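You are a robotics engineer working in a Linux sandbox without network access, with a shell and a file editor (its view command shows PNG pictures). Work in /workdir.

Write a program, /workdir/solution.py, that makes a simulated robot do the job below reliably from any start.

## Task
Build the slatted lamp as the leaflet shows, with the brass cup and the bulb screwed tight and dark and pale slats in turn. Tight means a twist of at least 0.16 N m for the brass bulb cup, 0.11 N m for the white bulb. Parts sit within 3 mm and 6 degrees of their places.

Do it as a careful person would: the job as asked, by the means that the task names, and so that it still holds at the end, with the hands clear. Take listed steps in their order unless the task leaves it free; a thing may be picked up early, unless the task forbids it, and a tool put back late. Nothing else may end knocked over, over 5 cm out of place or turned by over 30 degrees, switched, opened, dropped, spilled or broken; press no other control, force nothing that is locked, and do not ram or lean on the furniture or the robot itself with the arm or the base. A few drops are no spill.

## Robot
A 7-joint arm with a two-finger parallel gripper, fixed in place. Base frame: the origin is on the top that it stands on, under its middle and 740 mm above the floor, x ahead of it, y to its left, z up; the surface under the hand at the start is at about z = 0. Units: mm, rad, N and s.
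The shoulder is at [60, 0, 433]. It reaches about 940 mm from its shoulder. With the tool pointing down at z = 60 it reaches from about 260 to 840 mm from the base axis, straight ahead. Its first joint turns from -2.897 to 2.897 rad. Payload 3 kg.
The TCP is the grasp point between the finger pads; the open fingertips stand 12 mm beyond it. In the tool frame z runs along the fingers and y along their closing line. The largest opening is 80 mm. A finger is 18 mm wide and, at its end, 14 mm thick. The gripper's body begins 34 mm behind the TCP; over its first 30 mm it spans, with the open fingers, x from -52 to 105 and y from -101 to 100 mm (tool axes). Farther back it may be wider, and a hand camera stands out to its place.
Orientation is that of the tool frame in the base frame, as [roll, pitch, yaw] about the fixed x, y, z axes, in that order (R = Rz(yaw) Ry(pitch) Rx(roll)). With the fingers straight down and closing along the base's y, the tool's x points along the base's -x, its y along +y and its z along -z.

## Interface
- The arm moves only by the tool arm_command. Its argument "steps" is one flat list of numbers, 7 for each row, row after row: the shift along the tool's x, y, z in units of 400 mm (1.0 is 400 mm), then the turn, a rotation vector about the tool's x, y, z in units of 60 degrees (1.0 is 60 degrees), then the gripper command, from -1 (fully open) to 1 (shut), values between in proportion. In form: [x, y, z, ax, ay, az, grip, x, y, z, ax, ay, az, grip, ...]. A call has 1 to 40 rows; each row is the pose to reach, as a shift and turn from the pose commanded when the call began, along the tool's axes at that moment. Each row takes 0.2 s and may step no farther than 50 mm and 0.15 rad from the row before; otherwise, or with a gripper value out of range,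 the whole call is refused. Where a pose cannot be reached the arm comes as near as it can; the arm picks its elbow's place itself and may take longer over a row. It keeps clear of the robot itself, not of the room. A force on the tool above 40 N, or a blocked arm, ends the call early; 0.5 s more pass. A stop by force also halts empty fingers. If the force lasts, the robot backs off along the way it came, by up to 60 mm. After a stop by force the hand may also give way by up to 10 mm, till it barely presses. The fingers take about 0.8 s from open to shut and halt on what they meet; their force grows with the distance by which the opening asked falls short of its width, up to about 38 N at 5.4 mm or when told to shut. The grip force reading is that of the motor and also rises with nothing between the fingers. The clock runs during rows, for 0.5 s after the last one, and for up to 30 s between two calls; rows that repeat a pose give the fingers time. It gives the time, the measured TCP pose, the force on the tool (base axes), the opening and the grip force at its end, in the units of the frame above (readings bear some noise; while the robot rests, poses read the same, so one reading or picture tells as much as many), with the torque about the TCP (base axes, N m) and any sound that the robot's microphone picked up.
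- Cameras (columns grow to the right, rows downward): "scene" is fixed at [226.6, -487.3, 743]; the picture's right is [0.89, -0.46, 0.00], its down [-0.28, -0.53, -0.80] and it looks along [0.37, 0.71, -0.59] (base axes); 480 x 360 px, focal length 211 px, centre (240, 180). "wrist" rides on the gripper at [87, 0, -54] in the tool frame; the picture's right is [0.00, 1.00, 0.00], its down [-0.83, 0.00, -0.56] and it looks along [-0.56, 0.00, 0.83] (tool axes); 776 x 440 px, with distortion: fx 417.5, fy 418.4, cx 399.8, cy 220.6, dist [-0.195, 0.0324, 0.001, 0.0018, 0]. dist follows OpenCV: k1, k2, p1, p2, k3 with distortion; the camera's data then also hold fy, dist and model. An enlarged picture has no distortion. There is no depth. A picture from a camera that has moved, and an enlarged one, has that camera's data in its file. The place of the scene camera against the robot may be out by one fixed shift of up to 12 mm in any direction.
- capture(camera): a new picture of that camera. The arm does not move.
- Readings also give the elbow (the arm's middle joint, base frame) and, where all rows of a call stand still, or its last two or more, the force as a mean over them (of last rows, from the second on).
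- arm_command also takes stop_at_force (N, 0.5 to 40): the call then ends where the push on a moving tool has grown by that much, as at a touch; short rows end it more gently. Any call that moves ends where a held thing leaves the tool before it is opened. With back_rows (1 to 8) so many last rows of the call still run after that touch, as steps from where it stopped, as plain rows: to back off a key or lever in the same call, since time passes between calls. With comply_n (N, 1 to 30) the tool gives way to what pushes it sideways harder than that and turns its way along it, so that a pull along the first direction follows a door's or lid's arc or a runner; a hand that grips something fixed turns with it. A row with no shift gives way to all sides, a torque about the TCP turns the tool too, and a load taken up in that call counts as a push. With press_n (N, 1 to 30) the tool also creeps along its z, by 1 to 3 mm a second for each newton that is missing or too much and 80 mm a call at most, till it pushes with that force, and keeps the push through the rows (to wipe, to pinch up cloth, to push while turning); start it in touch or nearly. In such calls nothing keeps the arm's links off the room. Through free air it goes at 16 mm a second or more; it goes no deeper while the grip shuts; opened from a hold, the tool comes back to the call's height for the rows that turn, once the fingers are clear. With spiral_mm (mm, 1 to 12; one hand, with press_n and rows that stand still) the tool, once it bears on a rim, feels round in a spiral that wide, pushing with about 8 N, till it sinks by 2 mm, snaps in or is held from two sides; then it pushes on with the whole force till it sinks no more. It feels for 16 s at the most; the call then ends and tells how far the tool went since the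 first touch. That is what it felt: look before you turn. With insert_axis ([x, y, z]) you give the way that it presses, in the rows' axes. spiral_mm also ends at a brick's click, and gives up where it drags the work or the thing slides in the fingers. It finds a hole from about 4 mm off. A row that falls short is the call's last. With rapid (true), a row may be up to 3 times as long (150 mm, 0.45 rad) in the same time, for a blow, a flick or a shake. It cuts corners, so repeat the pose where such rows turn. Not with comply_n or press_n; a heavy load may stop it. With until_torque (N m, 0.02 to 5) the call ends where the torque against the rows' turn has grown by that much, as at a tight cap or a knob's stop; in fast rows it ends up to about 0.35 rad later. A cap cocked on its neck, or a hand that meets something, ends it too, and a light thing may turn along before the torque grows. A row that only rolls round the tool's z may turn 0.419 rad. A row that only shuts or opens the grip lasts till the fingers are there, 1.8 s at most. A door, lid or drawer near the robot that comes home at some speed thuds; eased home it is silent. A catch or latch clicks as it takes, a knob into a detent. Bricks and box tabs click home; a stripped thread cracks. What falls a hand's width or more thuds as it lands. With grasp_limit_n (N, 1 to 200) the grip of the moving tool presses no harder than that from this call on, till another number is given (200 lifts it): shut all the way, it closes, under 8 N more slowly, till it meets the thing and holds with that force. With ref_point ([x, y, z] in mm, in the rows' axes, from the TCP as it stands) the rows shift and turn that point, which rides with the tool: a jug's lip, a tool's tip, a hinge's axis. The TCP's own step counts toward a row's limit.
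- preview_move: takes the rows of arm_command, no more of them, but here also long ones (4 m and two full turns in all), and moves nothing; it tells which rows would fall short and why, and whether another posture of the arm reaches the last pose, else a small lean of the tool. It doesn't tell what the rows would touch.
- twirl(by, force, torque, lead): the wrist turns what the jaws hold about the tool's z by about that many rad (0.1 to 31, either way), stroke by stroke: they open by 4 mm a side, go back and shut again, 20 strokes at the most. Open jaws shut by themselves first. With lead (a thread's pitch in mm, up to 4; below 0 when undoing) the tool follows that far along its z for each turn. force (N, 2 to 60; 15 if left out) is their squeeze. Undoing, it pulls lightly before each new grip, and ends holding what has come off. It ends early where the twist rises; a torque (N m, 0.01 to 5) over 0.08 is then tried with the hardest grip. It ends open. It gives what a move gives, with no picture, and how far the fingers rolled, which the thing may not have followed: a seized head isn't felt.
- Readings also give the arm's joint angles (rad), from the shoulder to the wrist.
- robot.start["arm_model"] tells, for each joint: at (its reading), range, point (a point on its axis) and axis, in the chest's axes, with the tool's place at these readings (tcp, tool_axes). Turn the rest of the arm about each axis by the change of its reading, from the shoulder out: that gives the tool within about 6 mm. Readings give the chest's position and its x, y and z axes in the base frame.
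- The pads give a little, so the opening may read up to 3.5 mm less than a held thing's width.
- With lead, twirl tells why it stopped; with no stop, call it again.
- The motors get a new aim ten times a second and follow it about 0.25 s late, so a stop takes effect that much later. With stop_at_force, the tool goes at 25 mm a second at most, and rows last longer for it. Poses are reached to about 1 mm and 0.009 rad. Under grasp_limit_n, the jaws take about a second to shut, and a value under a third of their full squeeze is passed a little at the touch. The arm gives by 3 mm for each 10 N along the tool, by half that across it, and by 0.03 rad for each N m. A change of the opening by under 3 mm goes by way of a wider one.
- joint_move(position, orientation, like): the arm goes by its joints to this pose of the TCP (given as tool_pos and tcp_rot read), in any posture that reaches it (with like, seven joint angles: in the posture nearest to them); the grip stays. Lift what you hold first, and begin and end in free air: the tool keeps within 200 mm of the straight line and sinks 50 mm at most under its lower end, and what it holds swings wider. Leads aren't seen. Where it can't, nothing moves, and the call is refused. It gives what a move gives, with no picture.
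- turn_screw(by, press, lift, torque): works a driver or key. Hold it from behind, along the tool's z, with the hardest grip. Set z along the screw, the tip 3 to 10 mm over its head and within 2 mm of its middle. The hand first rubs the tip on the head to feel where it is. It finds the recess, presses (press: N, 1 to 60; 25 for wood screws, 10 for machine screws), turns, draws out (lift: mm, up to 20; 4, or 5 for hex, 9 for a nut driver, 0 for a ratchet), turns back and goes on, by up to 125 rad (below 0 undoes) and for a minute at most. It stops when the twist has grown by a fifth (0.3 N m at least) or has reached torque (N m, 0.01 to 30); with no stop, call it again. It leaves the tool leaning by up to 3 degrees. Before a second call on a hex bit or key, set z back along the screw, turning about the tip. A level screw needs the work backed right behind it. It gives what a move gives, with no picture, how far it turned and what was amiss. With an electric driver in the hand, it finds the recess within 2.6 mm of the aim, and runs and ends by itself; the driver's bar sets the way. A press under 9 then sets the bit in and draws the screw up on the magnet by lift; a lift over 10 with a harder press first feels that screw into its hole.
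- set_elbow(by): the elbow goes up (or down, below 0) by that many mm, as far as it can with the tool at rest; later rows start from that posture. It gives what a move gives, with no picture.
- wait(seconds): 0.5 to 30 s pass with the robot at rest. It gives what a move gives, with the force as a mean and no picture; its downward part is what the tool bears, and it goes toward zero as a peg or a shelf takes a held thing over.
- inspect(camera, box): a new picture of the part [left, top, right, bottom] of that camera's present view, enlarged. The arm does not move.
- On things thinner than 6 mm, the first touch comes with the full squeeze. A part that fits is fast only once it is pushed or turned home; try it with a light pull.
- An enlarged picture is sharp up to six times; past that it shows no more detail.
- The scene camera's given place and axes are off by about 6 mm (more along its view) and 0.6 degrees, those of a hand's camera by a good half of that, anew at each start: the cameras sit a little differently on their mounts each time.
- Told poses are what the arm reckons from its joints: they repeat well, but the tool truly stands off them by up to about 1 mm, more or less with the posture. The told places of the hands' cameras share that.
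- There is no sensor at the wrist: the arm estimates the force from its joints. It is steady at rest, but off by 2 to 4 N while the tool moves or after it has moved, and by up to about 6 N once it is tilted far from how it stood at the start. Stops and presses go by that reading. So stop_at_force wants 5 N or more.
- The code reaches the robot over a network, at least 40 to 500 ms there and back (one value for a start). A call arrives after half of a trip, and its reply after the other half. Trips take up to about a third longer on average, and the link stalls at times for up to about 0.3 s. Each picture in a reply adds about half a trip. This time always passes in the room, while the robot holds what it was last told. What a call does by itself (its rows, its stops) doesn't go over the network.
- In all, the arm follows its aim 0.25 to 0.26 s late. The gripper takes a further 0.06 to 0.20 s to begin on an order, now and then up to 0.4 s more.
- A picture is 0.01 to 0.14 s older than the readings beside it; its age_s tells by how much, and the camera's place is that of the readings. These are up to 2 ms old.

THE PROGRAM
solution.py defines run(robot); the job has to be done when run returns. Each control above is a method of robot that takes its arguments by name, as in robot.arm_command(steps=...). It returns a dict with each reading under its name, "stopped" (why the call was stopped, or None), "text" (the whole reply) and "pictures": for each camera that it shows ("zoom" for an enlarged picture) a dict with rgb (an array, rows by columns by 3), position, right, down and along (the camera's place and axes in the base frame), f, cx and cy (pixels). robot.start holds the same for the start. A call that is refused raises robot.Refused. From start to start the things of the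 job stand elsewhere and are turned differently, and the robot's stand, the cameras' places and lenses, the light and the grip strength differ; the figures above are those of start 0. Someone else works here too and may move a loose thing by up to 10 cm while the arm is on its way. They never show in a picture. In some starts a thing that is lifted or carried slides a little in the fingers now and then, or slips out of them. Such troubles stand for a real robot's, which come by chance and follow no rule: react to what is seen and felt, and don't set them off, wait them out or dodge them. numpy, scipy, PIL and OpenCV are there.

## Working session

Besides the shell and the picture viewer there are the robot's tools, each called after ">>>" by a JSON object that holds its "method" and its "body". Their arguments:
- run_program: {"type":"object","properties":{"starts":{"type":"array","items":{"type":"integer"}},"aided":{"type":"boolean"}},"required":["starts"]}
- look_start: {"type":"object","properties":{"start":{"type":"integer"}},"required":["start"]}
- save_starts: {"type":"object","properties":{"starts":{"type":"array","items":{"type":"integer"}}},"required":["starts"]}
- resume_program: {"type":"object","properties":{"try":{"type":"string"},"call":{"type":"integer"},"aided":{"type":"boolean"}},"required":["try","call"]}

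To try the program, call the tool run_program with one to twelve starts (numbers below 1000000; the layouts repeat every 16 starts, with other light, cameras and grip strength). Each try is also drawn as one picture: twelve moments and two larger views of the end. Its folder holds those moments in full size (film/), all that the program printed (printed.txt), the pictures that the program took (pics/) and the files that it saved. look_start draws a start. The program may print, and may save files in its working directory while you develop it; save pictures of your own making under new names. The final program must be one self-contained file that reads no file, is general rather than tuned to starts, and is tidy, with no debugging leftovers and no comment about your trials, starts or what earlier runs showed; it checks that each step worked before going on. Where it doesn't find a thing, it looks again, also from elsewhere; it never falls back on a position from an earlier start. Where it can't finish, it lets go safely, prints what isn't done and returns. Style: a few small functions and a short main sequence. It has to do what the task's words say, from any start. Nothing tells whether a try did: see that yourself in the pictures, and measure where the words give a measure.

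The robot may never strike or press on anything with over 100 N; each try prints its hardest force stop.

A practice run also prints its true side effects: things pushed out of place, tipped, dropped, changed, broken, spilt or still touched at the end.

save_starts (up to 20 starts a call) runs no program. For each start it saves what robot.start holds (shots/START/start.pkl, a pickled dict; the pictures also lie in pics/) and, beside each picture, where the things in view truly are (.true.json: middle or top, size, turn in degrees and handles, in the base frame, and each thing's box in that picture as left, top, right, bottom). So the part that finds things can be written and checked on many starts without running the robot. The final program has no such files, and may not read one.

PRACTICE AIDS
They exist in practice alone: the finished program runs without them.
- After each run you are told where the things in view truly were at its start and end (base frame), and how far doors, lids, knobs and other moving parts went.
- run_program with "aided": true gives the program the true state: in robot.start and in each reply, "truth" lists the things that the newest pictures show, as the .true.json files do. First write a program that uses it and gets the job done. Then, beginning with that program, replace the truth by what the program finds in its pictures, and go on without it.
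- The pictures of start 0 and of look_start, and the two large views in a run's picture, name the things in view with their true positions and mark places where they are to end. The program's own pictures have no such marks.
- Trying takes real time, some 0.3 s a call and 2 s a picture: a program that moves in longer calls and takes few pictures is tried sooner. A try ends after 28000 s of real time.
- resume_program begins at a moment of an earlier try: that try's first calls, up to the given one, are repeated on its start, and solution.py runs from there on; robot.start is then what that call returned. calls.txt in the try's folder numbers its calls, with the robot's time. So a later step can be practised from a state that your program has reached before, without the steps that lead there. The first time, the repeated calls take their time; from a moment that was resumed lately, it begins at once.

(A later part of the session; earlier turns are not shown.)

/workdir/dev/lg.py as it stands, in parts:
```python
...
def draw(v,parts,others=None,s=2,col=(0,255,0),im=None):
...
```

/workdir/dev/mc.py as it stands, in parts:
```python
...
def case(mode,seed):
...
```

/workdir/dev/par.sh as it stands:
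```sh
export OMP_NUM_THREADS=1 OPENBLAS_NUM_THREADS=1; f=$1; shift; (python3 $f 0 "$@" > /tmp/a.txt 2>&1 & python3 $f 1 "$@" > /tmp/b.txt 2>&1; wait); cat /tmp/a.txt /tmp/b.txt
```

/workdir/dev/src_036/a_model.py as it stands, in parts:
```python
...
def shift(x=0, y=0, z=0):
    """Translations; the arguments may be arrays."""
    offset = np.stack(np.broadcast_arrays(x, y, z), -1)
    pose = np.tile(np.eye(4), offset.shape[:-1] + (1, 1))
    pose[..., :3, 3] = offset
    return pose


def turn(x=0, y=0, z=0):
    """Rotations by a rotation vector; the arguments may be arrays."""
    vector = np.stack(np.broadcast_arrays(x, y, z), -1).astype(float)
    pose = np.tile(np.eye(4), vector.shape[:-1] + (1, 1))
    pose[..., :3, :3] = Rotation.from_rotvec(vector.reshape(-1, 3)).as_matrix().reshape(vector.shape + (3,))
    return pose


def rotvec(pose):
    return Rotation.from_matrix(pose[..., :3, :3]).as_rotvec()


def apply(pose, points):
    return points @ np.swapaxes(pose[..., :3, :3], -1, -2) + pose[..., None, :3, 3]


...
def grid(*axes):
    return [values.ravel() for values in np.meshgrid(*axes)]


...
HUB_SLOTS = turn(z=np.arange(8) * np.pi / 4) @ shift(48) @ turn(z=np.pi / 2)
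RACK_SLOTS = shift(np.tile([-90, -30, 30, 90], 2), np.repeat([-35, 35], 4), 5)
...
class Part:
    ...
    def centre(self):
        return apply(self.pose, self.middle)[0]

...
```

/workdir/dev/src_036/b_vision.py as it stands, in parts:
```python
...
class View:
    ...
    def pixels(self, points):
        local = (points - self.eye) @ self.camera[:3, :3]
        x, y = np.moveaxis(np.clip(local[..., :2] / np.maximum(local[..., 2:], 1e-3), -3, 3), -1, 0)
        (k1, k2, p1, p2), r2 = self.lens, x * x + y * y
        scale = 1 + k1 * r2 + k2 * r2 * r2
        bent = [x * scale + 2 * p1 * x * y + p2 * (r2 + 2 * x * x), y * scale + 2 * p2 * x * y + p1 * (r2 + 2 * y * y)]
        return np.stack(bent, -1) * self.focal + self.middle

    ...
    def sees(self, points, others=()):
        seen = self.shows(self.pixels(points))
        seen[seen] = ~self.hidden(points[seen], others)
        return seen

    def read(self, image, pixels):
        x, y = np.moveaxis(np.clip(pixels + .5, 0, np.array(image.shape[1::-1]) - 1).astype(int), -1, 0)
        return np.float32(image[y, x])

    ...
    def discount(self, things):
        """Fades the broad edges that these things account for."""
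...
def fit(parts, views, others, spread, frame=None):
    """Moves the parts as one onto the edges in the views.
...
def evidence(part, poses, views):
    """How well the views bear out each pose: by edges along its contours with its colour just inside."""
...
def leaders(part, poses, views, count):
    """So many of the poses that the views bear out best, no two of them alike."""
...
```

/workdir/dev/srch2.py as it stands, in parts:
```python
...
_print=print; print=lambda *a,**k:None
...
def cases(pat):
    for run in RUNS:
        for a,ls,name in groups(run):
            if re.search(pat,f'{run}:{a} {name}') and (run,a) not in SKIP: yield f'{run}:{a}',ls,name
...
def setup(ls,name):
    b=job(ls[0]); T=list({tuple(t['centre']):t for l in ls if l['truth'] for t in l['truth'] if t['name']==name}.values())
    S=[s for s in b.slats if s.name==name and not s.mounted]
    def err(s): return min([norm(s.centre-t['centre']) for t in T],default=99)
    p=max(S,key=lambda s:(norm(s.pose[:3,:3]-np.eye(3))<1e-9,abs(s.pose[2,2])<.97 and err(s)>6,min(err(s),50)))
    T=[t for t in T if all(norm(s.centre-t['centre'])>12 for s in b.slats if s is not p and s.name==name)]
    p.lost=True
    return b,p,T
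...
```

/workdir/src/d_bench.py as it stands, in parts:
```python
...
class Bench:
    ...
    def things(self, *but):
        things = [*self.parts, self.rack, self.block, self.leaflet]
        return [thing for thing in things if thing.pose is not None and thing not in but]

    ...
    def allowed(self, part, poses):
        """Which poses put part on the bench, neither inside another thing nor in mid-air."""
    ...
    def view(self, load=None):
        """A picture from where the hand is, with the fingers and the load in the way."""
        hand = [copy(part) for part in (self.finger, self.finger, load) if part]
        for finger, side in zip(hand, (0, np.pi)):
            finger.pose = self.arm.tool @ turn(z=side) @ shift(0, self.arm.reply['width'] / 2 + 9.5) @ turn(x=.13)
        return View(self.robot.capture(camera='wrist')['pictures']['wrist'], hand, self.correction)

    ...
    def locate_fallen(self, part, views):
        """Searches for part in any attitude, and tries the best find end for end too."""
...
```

```bash
cd /workdir && cat > dev/t5.py <<'E'
# overlay of the true pose: t5.py case...
import sys; A=sys.argv[1:]; __name__='x'
exec(open('/workdir/dev/srch2.py').read())
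def true_pose(b,p,t,V):
    c=np.array(t['centre']); best=None
    yaw,roll,tl=grid(np.arange(24)*np.pi/12,np.arange(12)*np.pi/12,np.radians([t['tilt']]))
    P=shift(*c)@turn(z=yaw)@turn(y=tl)@turn(z=roll)@shift(z=-57.5)
    if t['tilt']<10: P=shift(*c)@turn(z=rotvec(b.rack.pose)[2])@turn(x=np.radians([t['tilt'],-t['tilt']]))@shift(z=-57.5)
    R=[]
    for q in leaders(p,P,V,14):
        p.pose=q; fit([p],V,b.things(p),(1,1,1,.05,.05,.1)); m=fit([p],V,b.things(p),(1,1,1,.02,.02,.05))[0]; R.append((m-norm(p.centre-c)/20,m,p.pose))
    return max(R,key=lambda r:r[0])[1:]
rows=[]
for tag,ls,name in cases('|'.join(a+' ' for a in A)):
    b,p,T=setup(ls,name); V=[view(l) for l in ls][:4]; m,p.pose=true_pose(b,p,T[0],V); e0=evidence(p,p.pose[None],V)[0]
    for v in V: v.discount(b.things(p))
    _print(tag,name,'match',round(m,2),[round(fit([copy(p)],[v],b.things(p),(.3,.3,.3,0,0,0))[0],2) for v in V],'evid',round(e0,3),round(evidence(p,p.pose[None],V)[0],3),b.allowed(p,p.pose[None]),p.centre)
    row=[]
    for v in V:
        im=draw(v,[p],b.things(p),s=2); x,y=np.clip((v.pixels(p.centre)*2).astype(int),[220,200],[1552-220,880-200]); row.append(im[y-200:y+200,x-220:x+220])
    rows.append(np.hstack(row+[row[0]*0]*(4-len(row))))
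cv2.imwrite('/workdir/dev/a.png',np.vstack(rows))
E
python3 dev/t5.py 250:91 251:93 252:83 253:66 246:71
```

```text
042_start246:71 walnut slat match 0.75 [np.float64(0.8), np.float64(0.65), np.float64(0.77), np.float64(0.71)] evid 0.291 0.239 [ True] [401.58  38.41  19.33]
042_start250:91 maple slat match 0.78 [np.float64(0.86), np.float64(0.84), np.float64(0.73), np.float64(0.71)] evid 0.198 0.151 [ True] [204.48 140.07  61.66]
042_start251:93 maple slat match 0.74 [np.float64(0.8), np.float64(0.84), np.float64(0.51), np.float64(0.76)] evid 0.249 0.205 [ True] [ 349.67 -152.43   62.66]
042_start252:83 maple slat match 0.71 [np.float64(0.86), np.float64(0.38), np.float64(0.78), np.float64(0.83)] evid 0.222 0.168 [ True] [750.41 254.72  62.71]
042_start253:66 walnut slat match 0.77 [np.float64(0.61), np.float64(0.75), np.float64(0.78), np.float64(0.82)] evid 0.214 0.161 [ True] [ 370.51 -346.8   175.31]
```

View /workdir/dev/a.png

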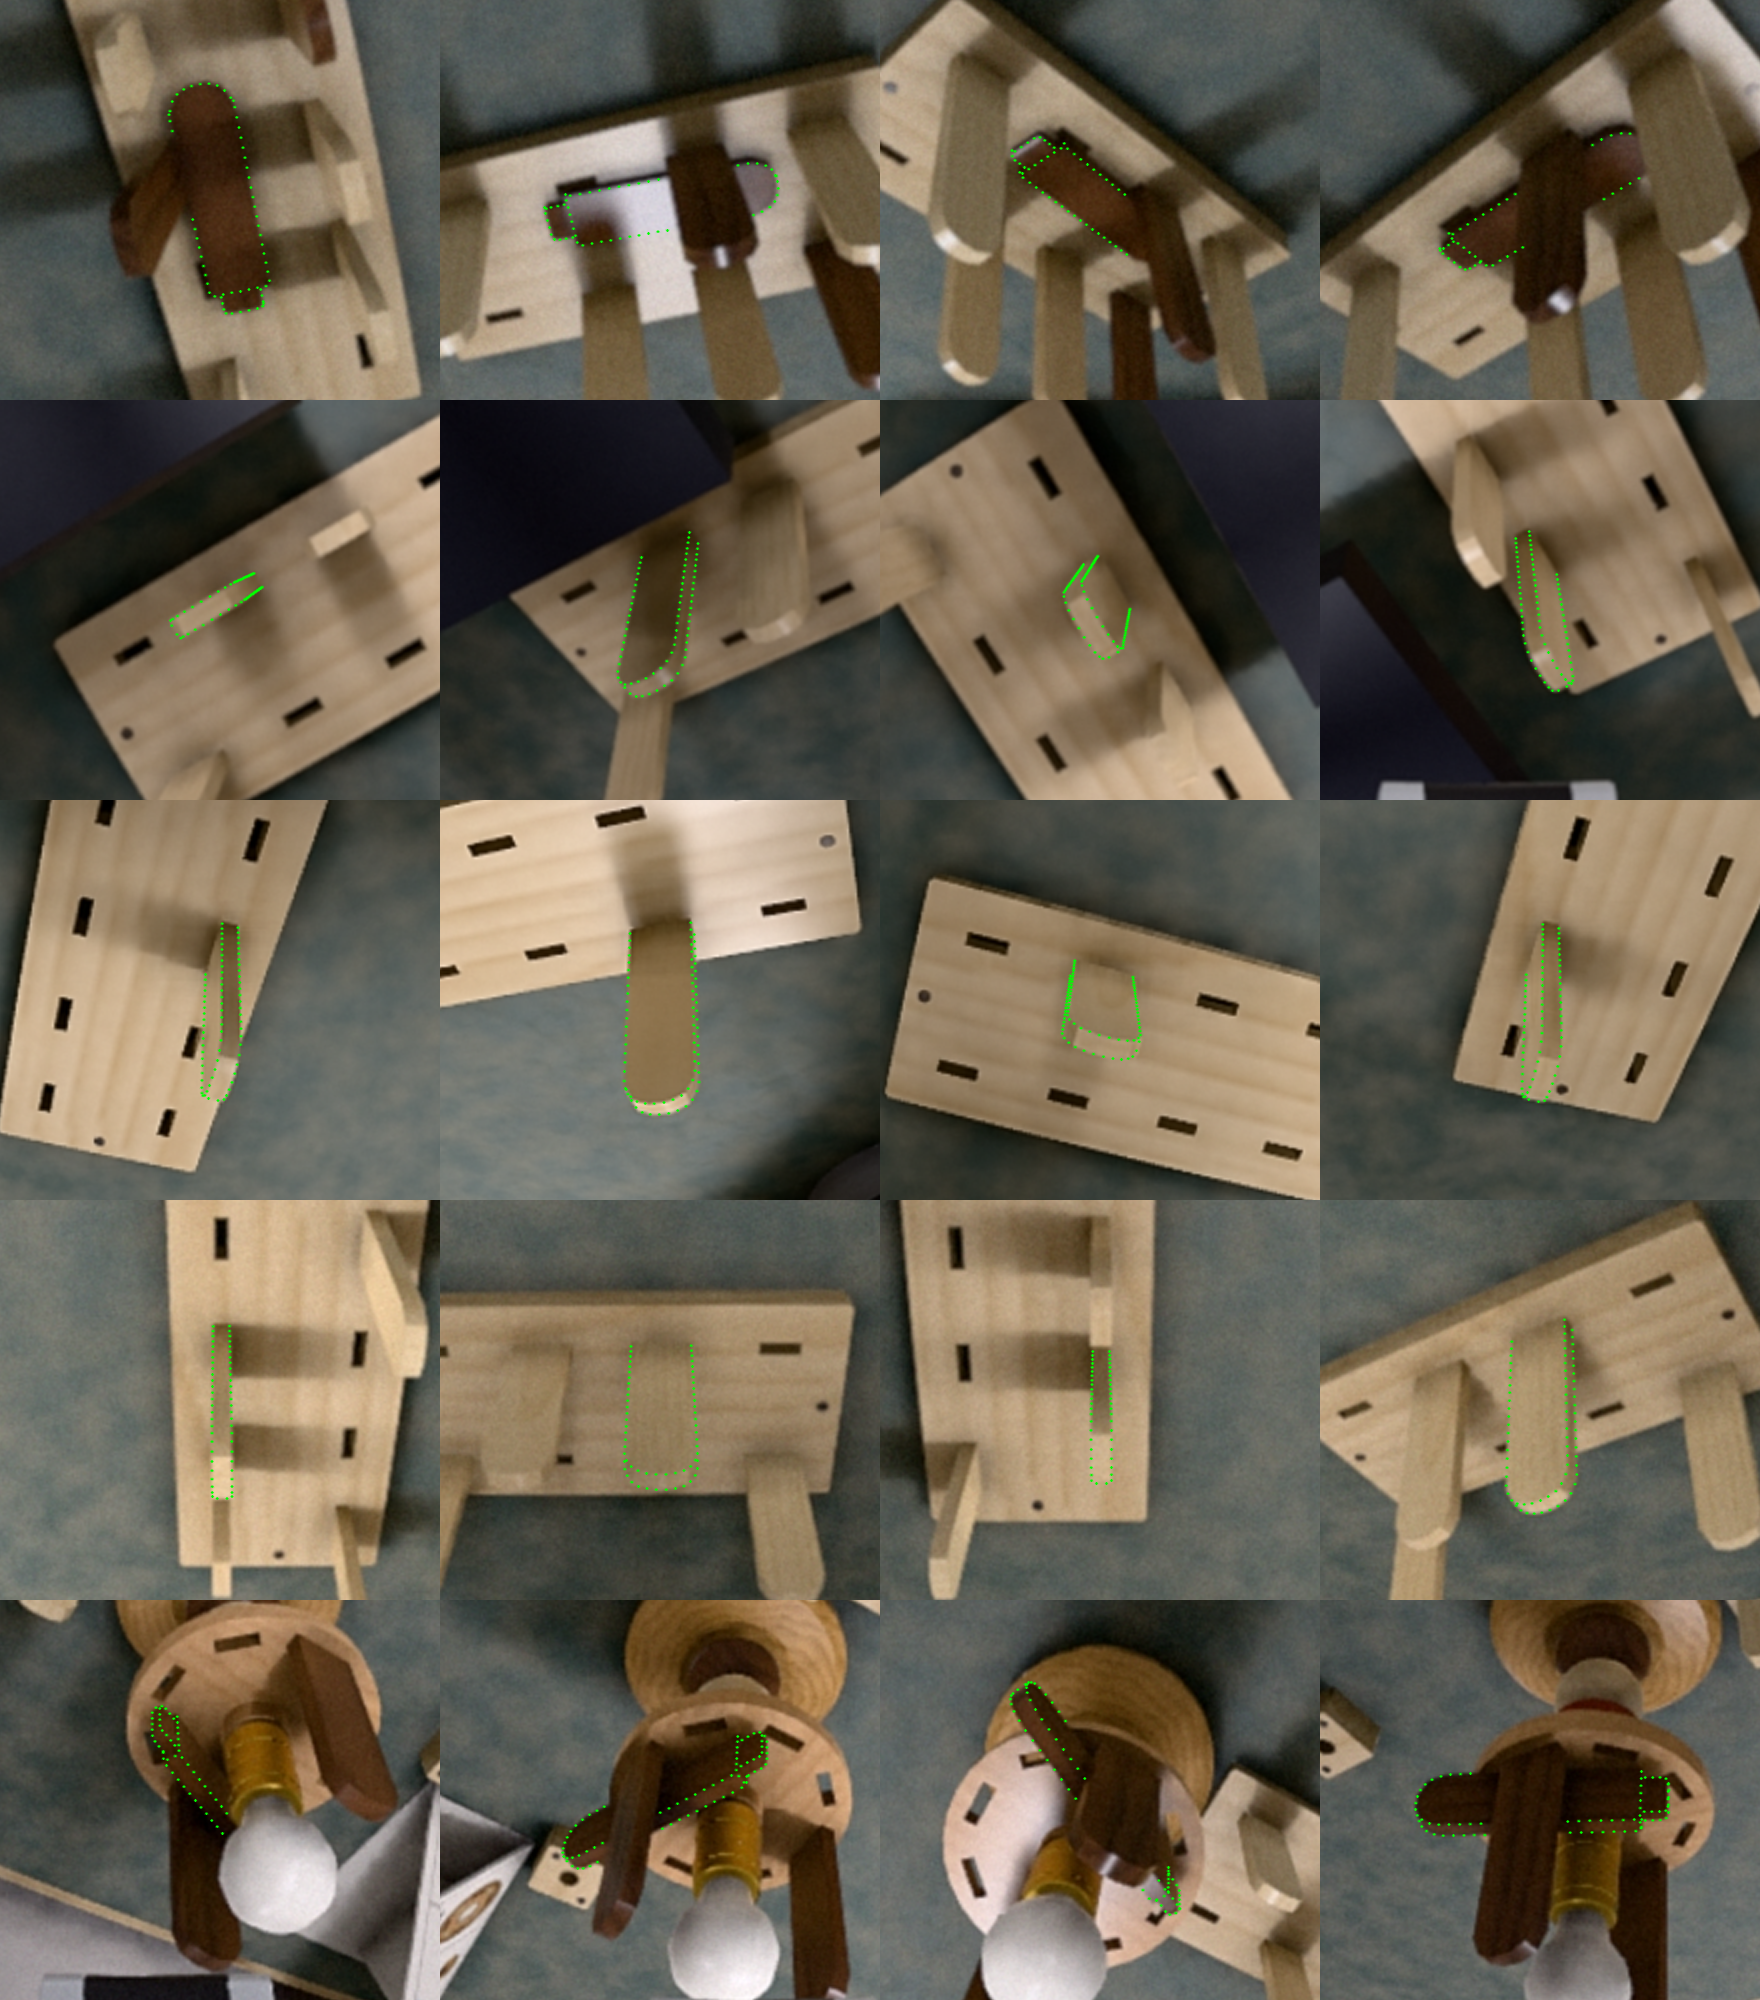

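```bash
cd /workdir && cat > dev/t6.py <<'E'
# where does the search lose the true pose: t6.py case...
import sys; A=sys.argv[1:]; __name__='x'
exec(open('/workdir/dev/t5.py').read().split('rows=[]')[0])
def gap(P,T):
    K=np.array([[0,0,12.],[0,0,104]]); a=apply(P,K); t=apply(T,K)
    d=np.minimum(norm(a-t,axis=2).max(1),norm(a[:,::-1]-t,axis=2).max(1))
    return d+15*np.sqrt(np.maximum(1-(P[:,:3,1]@T[:3,1])**2,0))
_leaders=leaders; _fit=fit
for tag,ls,name in cases('|'.join(a+' ' for a in A)):
    leaders=_leaders; b,p,T=setup(ls,name); V=[view(l) for l in ls]; m,TP=true_pose(b,p,T[0],V); _print(tag,name,round(m,2))
    def leaders(part,poses,views,count):
        out=_leaders(part,poses,views,count); g=gap(out,TP); e=evidence(part,out,views)
        _print('    in',len(poses),'best gap',gap(poses,TP).min().round(1),'out',len(out),'gap',g.min().round(1),'rank',g.argmin(),'ev',e[[0,g.argmin(),-1]].round(2),'true ev',evidence(part,TP[None],views).round(2),'top at',apply(out[0],part.middle)[0].round())
        return out
    p.pose=shift(*p.centre[:2]); s=b.locate_fallen(p,V); _print('  ->',round(s,3),gap(p.pose[None],TP))
E
python3 dev/t6.py 250:91 251:93 252:83 253:66 253:79 246:71 246:84 249:91 254:74
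```

```text
042_start246:71 walnut slat 0.75
    in 4236 best gap 20.5 out 60 gap 25.6 rank 51 ev [0.21 0.18 0.17] true ev [0.24] top at [448.  14.  14.]
    in 2218 best gap 18.4 out 36 gap 66.6 rank 31 ev [0.21 0.18 0.18] true ev [0.24] top at [448.  14.  14.]
    in 1439 best gap 61.6 out 12 gap 67.8 rank 6 ev [0.22 0.2  0.2 ] true ev [0.24] top at [451.   9.  25.]
  -> 0 [110.25]
042_start246:84 walnut slat 0.7
    in 4011 best gap 3.8 out 60 gap 3.8 rank 0 ev [0.23 0.23 0.16] true ev [0.22] top at [402.  39.  20.]
    in 1937 best gap 3.8 out 36 gap 3.8 rank 0 ev [0.23 0.23 0.19] true ev [0.22] top at [402.  39.  20.]
    in 1287 best gap 3.8 out 12 gap 4.7 rank 2 ev [0.25 0.24 0.22] true ev [0.22] top at [402.  36.  24.]
  -> 0 [112.51]
042_start249:91 walnut slat 0.77
    in 31 best gap 114.2 out 31 gap 114.2 rank 0 ev [0.1 0.1 0. ] true ev [0.17] top at [540. 312.  62.]
    in 1265 best gap 105.5 out 36 gap 105.9 rank 10 ev [0.12 0.09 0.04] true ev [0.17] top at [536. 313.  64.]
    in 1446 best gap 100.3 out 12 gap 107.1 rank 7 ev [0.13 0.11 0.1 ] true ev [0.17] top at [536. 312.  59.]
  -> 0 [111.67]
042_start250:91 maple slat 0.78
    in 977 best gap 1.3 out 60 gap 1.3 rank 23 ev [0.22 0.15 0.13] true ev [0.15] top at [534. 127.  24.]
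    in 1461 best gap 1.3 out 36 gap 341.7 rank 35 ev [0.22 0.17 0.17] true ev [0.15] top at [533. 150.  24.]
    in 932 best gap 339.8 out 12 gap 349.0 rank 11 ev [0.28 0.22 0.22] true ev [0.15] top at [ 341. -204.   23.]
  -> 0 [19.17]
042_start251:93 maple slat 0.74
    in 331 best gap 0.6 out 60 gap 0.6 rank 23 ev [0.27 0.2  0.12] true ev [0.2] top at [ 492. -473.   19.]
    in 1639 best gap 0.6 out 36 gap 359.7 rank 34 ev [0.27 0.23 0.23] true ev [0.2] top at [ 492. -473.   19.]
    in 1342 best gap 355.1 out 12 gap 363.3 rank 10 ev [0.29 0.26 0.26] true ev [0.2] top at [ 491. -475.   20.]
  -> 0 [15.63]
042_start252:83 maple slat 0.71
    in 1175 best gap 0.6 out 60 gap 0.6 rank 45 ev [0.22 0.17 0.14] true ev [0.17] top at [1150.  486.   11.]
    in 1665 best gap 0.6 out 36 gap 480.6 rank 31 ev [0.26 0.21 0.21] true ev [0.17] top at [1153.  480.   10.]
    in 1111 best gap 473.4 out 12 gap 487.7 rank 5 ev [0.26 0.25 0.24] true ev [0.17] top at [1153.  495.   10.]
  -> 0 [5.27]
042_start253:66 walnut slat 0.77
    in 2180 best gap 72.0 out 60 gap 78.7 rank 24 ev [0.16 0.12 0.11] true ev [0.16] top at [ 393. -291.  122.]
    in 2002 best gap 71.6 out 36 gap 82.6 rank 29 ev [0.16 0.13 0.13] true ev [0.16] top at [ 393. -291.  122.]
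    in 1334 best gap 77.8 out 12 gap 82.8 rank 1 ev [0.16 0.16 0.14] true ev [0.16] top at [ 393. -291.  122.]
  -> 0 [176.44]
042_start253:79 walnut slat 0.84
    in 4985 best gap 43.4 out 60 gap 54.2 rank 43 ev [0.14 0.1  0.1 ] true ev [0.15] top at [ 357. -371.  195.]
    in 2103 best gap 45.5 out 36 gap 53.7 rank 30 ev [0.14 0.12 0.11] true ev [0.15] top at [ 357. -371.  195.]
    in 1345 best gap 47.5 out 12 gap 69.5 rank 7 ev [0.15 0.14 0.13] true ev [0.15] top at [ 358. -370.  195.]
  -> 0 [176.61]
042_start254:74 maple slat 0.65
    in 1203 best gap 3.3 out 60 gap 60.9 rank 43 ev [0.25 0.15 0.14] true ev [0.13] top at [ 145. -583.   22.]
    in 1778 best gap 52.4 out 36 gap 335.4 rank 35 ev [0.26 0.2  0.2 ] true ev [0.13] top at [ 148. -583.   22.]
    in 1171 best gap 332.3 out 12 gap 354.6 rank 10 ev [0.26 0.23 0.23] true ev [0.13] top at [ 148. -583.   22.]
  -> 0 [11.1]
```

```bash
cd /workdir && cat > dev/t7.py <<'E'
import sys; half=int(sys.argv[1]); __name__='x'
exec(open('/workdir/dev/srch2.py').read())
for n,(tag,ls,name) in enumerate(cases('')):
    if n%2!=half or len(ls)>4: continue
    b,p,T=setup(ls,name); V=[view(l) for l in ls]; p.pose=shift(*p.centre[:2])
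    for v in V: v.discount(b.things(p))
    slots=np.concatenate([b.rack.pose@RACK_SLOTS,b.hub.pose@HUB_SLOTS]); S=(slots[:,None]@turn(x=[-.13,0,.13])).reshape(-1,4,4); S=S[b.allowed(p,S)]
    R={True:[],False:[]}
    for s in S:
        p.pose=s; m=fit([p],V,b.things(p),(.7,.7,.3,.03,.01,.01),s)[0]
        if m: R[any(norm(p.centre-t['centre'])<4 for t in T)].append((round(float(m),2),round(float(evidence(p,p.pose[None],V)[0]),2),round(float(m**3*evidence(p,p.pose[None],V)[0]),3)))
    _print(tag,name,len(S),'true',max(R[True],default=''),'false',max(R[False],default=''),max(R[False],key=lambda r:r[2],default=''),flush=True)
E
time bash dev/par.sh dev/t7.py | sort -k1,1V
```

```text
042_start244:60 walnut slat 27 true  false (0.27, 0.02, 0.0) (0.15, 0.02, 0.0)
042_start244:64 walnut slat 30 true (0.9, 0.29, 0.209) false (0.32, 0.03, 0.001) (0.32, 0.03, 0.001)
042_start244:94 walnut slat 27 true  false (0.25, 0.03, 0.0) (0.24, 0.04, 0.001)
042_start244:98 walnut slat 27 true  false (0.44, 0.07, 0.006) (0.44, 0.07, 0.006)
042_start244:102 walnut slat 27 true  false (0.26, 0.04, 0.001) (0.22, 0.06, 0.001)
042_start244:106 walnut slat 27 true  false (0.72, 0.06, 0.023) (0.72, 0.06, 0.023)
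042_start244:110 walnut slat 27 true  false (0.29, 0.06, 0.001) (0.23, 0.05, 0.001)
042_start244:114 walnut slat 27 true  false (0.72, 0.07, 0.025) (0.72, 0.07, 0.025)
042_start246:62 walnut slat 27 true  false (0.26, 0.07, 0.001) (0.22, 0.06, 0.001)
042_start246:66 walnut slat 27 true  false (0.44, 0.01, 0.001) (0.37, 0.04, 0.002)
042_start246:71 walnut slat 30 true  false (0.37, 0.01, 0.001) (0.22, 0.06, 0.001)
042_start246:84 walnut slat 30 true  false (0.33, 0.03, 0.001) (0.32, 0.06, 0.002)
042_start246:96 walnut slat 30 true  false (0.34, 0.02, 0.001) (0.29, 0.06, 0.002)
042_start247:81 walnut slat 27 true  false (0.39, 0.09, 0.006) (0.39, 0.09, 0.006)
042_start247:86 walnut slat 30 true  false (0.94, 0.07, 0.054) (0.94, 0.07, 0.054)
042_start247:91 walnut slat 30 true  false (0.57, 0.01, 0.003) (0.57, 0.01, 0.003)
042_start247:102 walnut slat 27 true  false (0.66, 0.02, 0.005) (0.66, 0.02, 0.005)
042_start247:107 walnut slat 27 true  false (0.4, 0.05, 0.004) (0.4, 0.05, 0.004)
042_start248:107 walnut slat 27 true  false (0.34, 0.02, 0.001) (0.32, 0.06, 0.002)
042_start248:120 walnut slat 27 true  false (0.82, 0.02, 0.008) (0.82, 0.02, 0.008)
042_start249:78 walnut slat 27 true  false (0.28, 0.04, 0.001) (0.28, 0.04, 0.001)
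042_start249:82 walnut slat 30 true (0.85, 0.35, 0.214) false (0.26, 0.16, 0.003) (0.26, 0.16, 0.003)
042_start249:87 walnut slat 31 true  false (0.24, 0.07, 0.001) (0.24, 0.07, 0.001)
042_start249:91 walnut slat 31 true  false (0.38, 0.02, 0.001) (0.32, 0.11, 0.004)
042_start249:104 walnut slat 30 true  false (0.19, 0.04, 0.0) (0.13, 0.03, 0.0)
042_start249:117 walnut slat 27 true  false (0.18, 0.02, 0.0) (0.11, 0.03, 0.0)
042_start249:126 walnut slat 27 true  false (0.32, 0.05, 0.002) (0.32, 0.05, 0.002)
042_start249:131 walnut slat 27 true  false (0.38, 0.05, 0.003) (0.38, 0.05, 0.003)
042_start249:136 walnut slat 27 true  false (0.22, 0.02, 0.0) (0.18, 0.02, 0.0)
042_start249:140 maple slat 30 true (0.7, 0.24, 0.082) false (0.42, 0.02, 0.001) (0.21, 0.09, 0.001)
042_start249:145 walnut slat 28 true  false (0.5, 0.03, 0.003) (0.5, 0.03, 0.003)
042_start249:160 maple slat 28 true  false (0.6, 0.01, 0.002) (0.34, 0.16, 0.006)
042_start249:169 maple slat 29 true (0.68, 0.22, 0.07) false (0.57, 0.01, 0.002) (0.42, 0.1, 0.008)
042_start250:74 maple slat 28 true (0.87, 0.2, 0.134) false (0.4, 0.18, 0.012) (0.4, 0.18, 0.012)
042_start250:78 maple slat 28 true (0.9, 0.18, 0.133) false (0.96, 0.01, 0.005) (0.45, 0.13, 0.012)
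042_start250:91 maple slat 29 true (0.8, 0.15, 0.077) false (0.79, 0.02, 0.009) (0.79, 0.02, 0.009)
042_start250:95 maple slat 29 true (0.85, 0.23, 0.139) false (0.5, 0.03, 0.004) (0.46, 0.15, 0.014)
042_start250:104 maple slat 28 true  false (0.64, 0.02, 0.005) (0.64, 0.02, 0.005)
042_start250:108 maple slat 31 true (0.75, 0.25, 0.107) false (0.48, 0.01, 0.001) (0.39, 0.16, 0.01)
042_start250:117 maple slat 28 true  false (0.23, 0.07, 0.001) (0.23, 0.07, 0.001)
042_start251:80 maple slat 27 true (0.8, 0.23, 0.119) false (0.21, 0.05, 0.001) (0.21, 0.05, 0.001)
042_start251:93 maple slat 27 true (0.75, 0.21, 0.086) false (0.6, 0.01, 0.002) (0.56, 0.01, 0.002)
042_start251:106 maple slat 27 true (0.85, 0.25, 0.154) false (0.6, 0.01, 0.003) (0.6, 0.01, 0.003)
042_start251:110 maple slat 27 true (0.85, 0.23, 0.142) false (0.72, 0.02, 0.007) (0.72, 0.02, 0.007)
042_start251:114 maple slat 27 true (0.84, 0.16, 0.094) false (0.47, 0.02, 0.002) (0.29, 0.09, 0.002)
042_start251:127 maple slat 27 true (0.83, 0.25, 0.147) false (0.73, 0.01, 0.005) (0.73, 0.01, 0.005)
042_start251:131 maple slat 27 true (0.89, 0.16, 0.116) false (0.66, 0.02, 0.005) (0.39, 0.09, 0.005)
042_start251:144 maple slat 27 true (0.84, 0.25, 0.144) false (0.76, 0.02, 0.008) (0.76, 0.02, 0.008)
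042_start251:148 maple slat 27 true (0.78, 0.15, 0.071) false (0.33, 0.02, 0.001) (0.33, 0.02, 0.001)
042_start252:62 walnut slat 27 true (0.86, 0.27, 0.172) false  
042_start252:83 maple slat 27 true (0.73, 0.17, 0.065) false (0.29, 0.07, 0.002) (0.27, 0.12, 0.002)
042_start252:96 maple slat 27 true (0.7, 0.19, 0.064) false (0.7, 0.01, 0.005) (0.47, 0.14, 0.015)
042_start252:109 maple slat 27 true (0.66, 0.18, 0.051) false (0.62, 0.01, 0.003) (0.41, 0.13, 0.009)
042_start252:122 maple slat 27 true (0.77, 0.08, 0.037) false (0.67, 0.05, 0.015) (0.59, 0.08, 0.015)
042_start252:139 maple slat 28 true (0.68, 0.1, 0.032) false (0.45, 0.08, 0.007) (0.45, 0.08, 0.007)
042_start253:66 walnut slat 27 true  false (0.34, 0.06, 0.002) (0.32, 0.07, 0.003)
042_start253:79 walnut slat 27 true  false (0.31, 0.03, 0.001) (0.31, 0.03, 0.001)
042_start253:92 walnut slat 27 true  false (0.35, 0.05, 0.002) (0.35, 0.05, 0.002)
042_start254:62 walnut slat 27 true  false (0.27, 0.01, 0.0) (0.25, 0.1, 0.002)
042_start254:66 maple slat 29 true (0.68, 0.11, 0.034) false (0.76, 0.07, 0.032) (0.76, 0.07, 0.032)
042_start254:70 maple slat 29 true (0.6, 0.13, 0.029) false (0.21, 0.02, 0.0) (0.02, 0.03, 0.0)
042_start254:74 maple slat 29 true (0.67, 0.13, 0.038) false (0.34, 0.02, 0.001) (0.34, 0.02, 0.001)
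042_start254:87 maple slat 29 true (0.74, 0.07, 0.03) false (0.32, 0.04, 0.001) (0.24, 0.07, 0.001)
042_start254:100 maple slat 29 true  false  
042_start254:102 maple slat 29 true (0.76, 0.1, 0.042) false (0.29, 0.04, 0.001) (0.23, 0.07, 0.001)
real	1m12.958s
user	2m21.561s
sys	0m0.580s
```

```bash
cd /workdir && cat > dev/t8.py <<'E'
# overlay of what is found: t8.py case...
import sys; A=sys.argv[1:]; __name__='x'
exec(open('/workdir/dev/srch2.py').read())
rows=[]
for tag,ls,name in cases('|'.join(a+' ' for a in A)):
    b,p,T=setup(ls,name); V=[view(l) for l in ls]; p.pose=shift(*p.centre[:2]); s=b.locate_fallen(p,V)
    _print(tag,s,p.centre,p.pose[:3,2],apply(inv(b.rack.pose),p.centre),[round(float(v.sees(apply(p.pose,p.skin),b.things(p)).mean()),2) for v in V])
    row=[]
    for v in sorted(V,key=lambda v:-v.sees(apply(p.pose,p.skin),b.things(p)).mean())[:4]:
        im=draw(v,[p],b.things(p),s=2); x,y=np.clip((v.pixels(p.centre)*2).astype(int),[220,200],[1552-220,880-200]); row.append(im[y-200:y+200,x-220:x+220])
    rows.append(np.hstack(row+[row[0]*0]*(4-len(row))))
cv2.imwrite('/workdir/dev/a.png',np.vstack(rows))
E
python3 dev/t8.py 254:66 250:74 251:110 252:87 254:91
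```

```text
042_start250:74 0.24881679918723157 [ 198.53 -145.88   54.42] [ 1.   -0.03 -0.01] [[316.21 -40.84  54.42]] [0.0, 0.01, 1.0, 0.0]
042_start251:110 0.16843255484803316 [193.57 190.69  72.92] [-0.83 -0.54 -0.13] [[-102.28 -387.72   72.92]] [1.0, 0.0, 0.49, 1.0]
042_start252:87 0.12186557481165587 [147.   517.85 168.59] [ 1.    0.   -0.01] [[-633.12  228.07  168.59]] [0.0, 0.0, 0.12, 0.04, 0.12, 0.12, 0.0, 0.0, 0.0]
042_start254:66 0.3120524426209436 [286.84 173.43  17.81] [-0.99 -0.11  0.04] [[ -66.78 -462.23   17.81]] [0.0, 0.0, 1.0, 0.59]
042_start254:91 0.09779810345257685 [1054.31  119.3    20.35] [ 0.02 -1.   -0.02] [[-834.14 -406.54   20.35]] [0.0, 0.56, 1.0, 0.0, 0.0, 1.0, 0.0, 1.0, 0.0]
```

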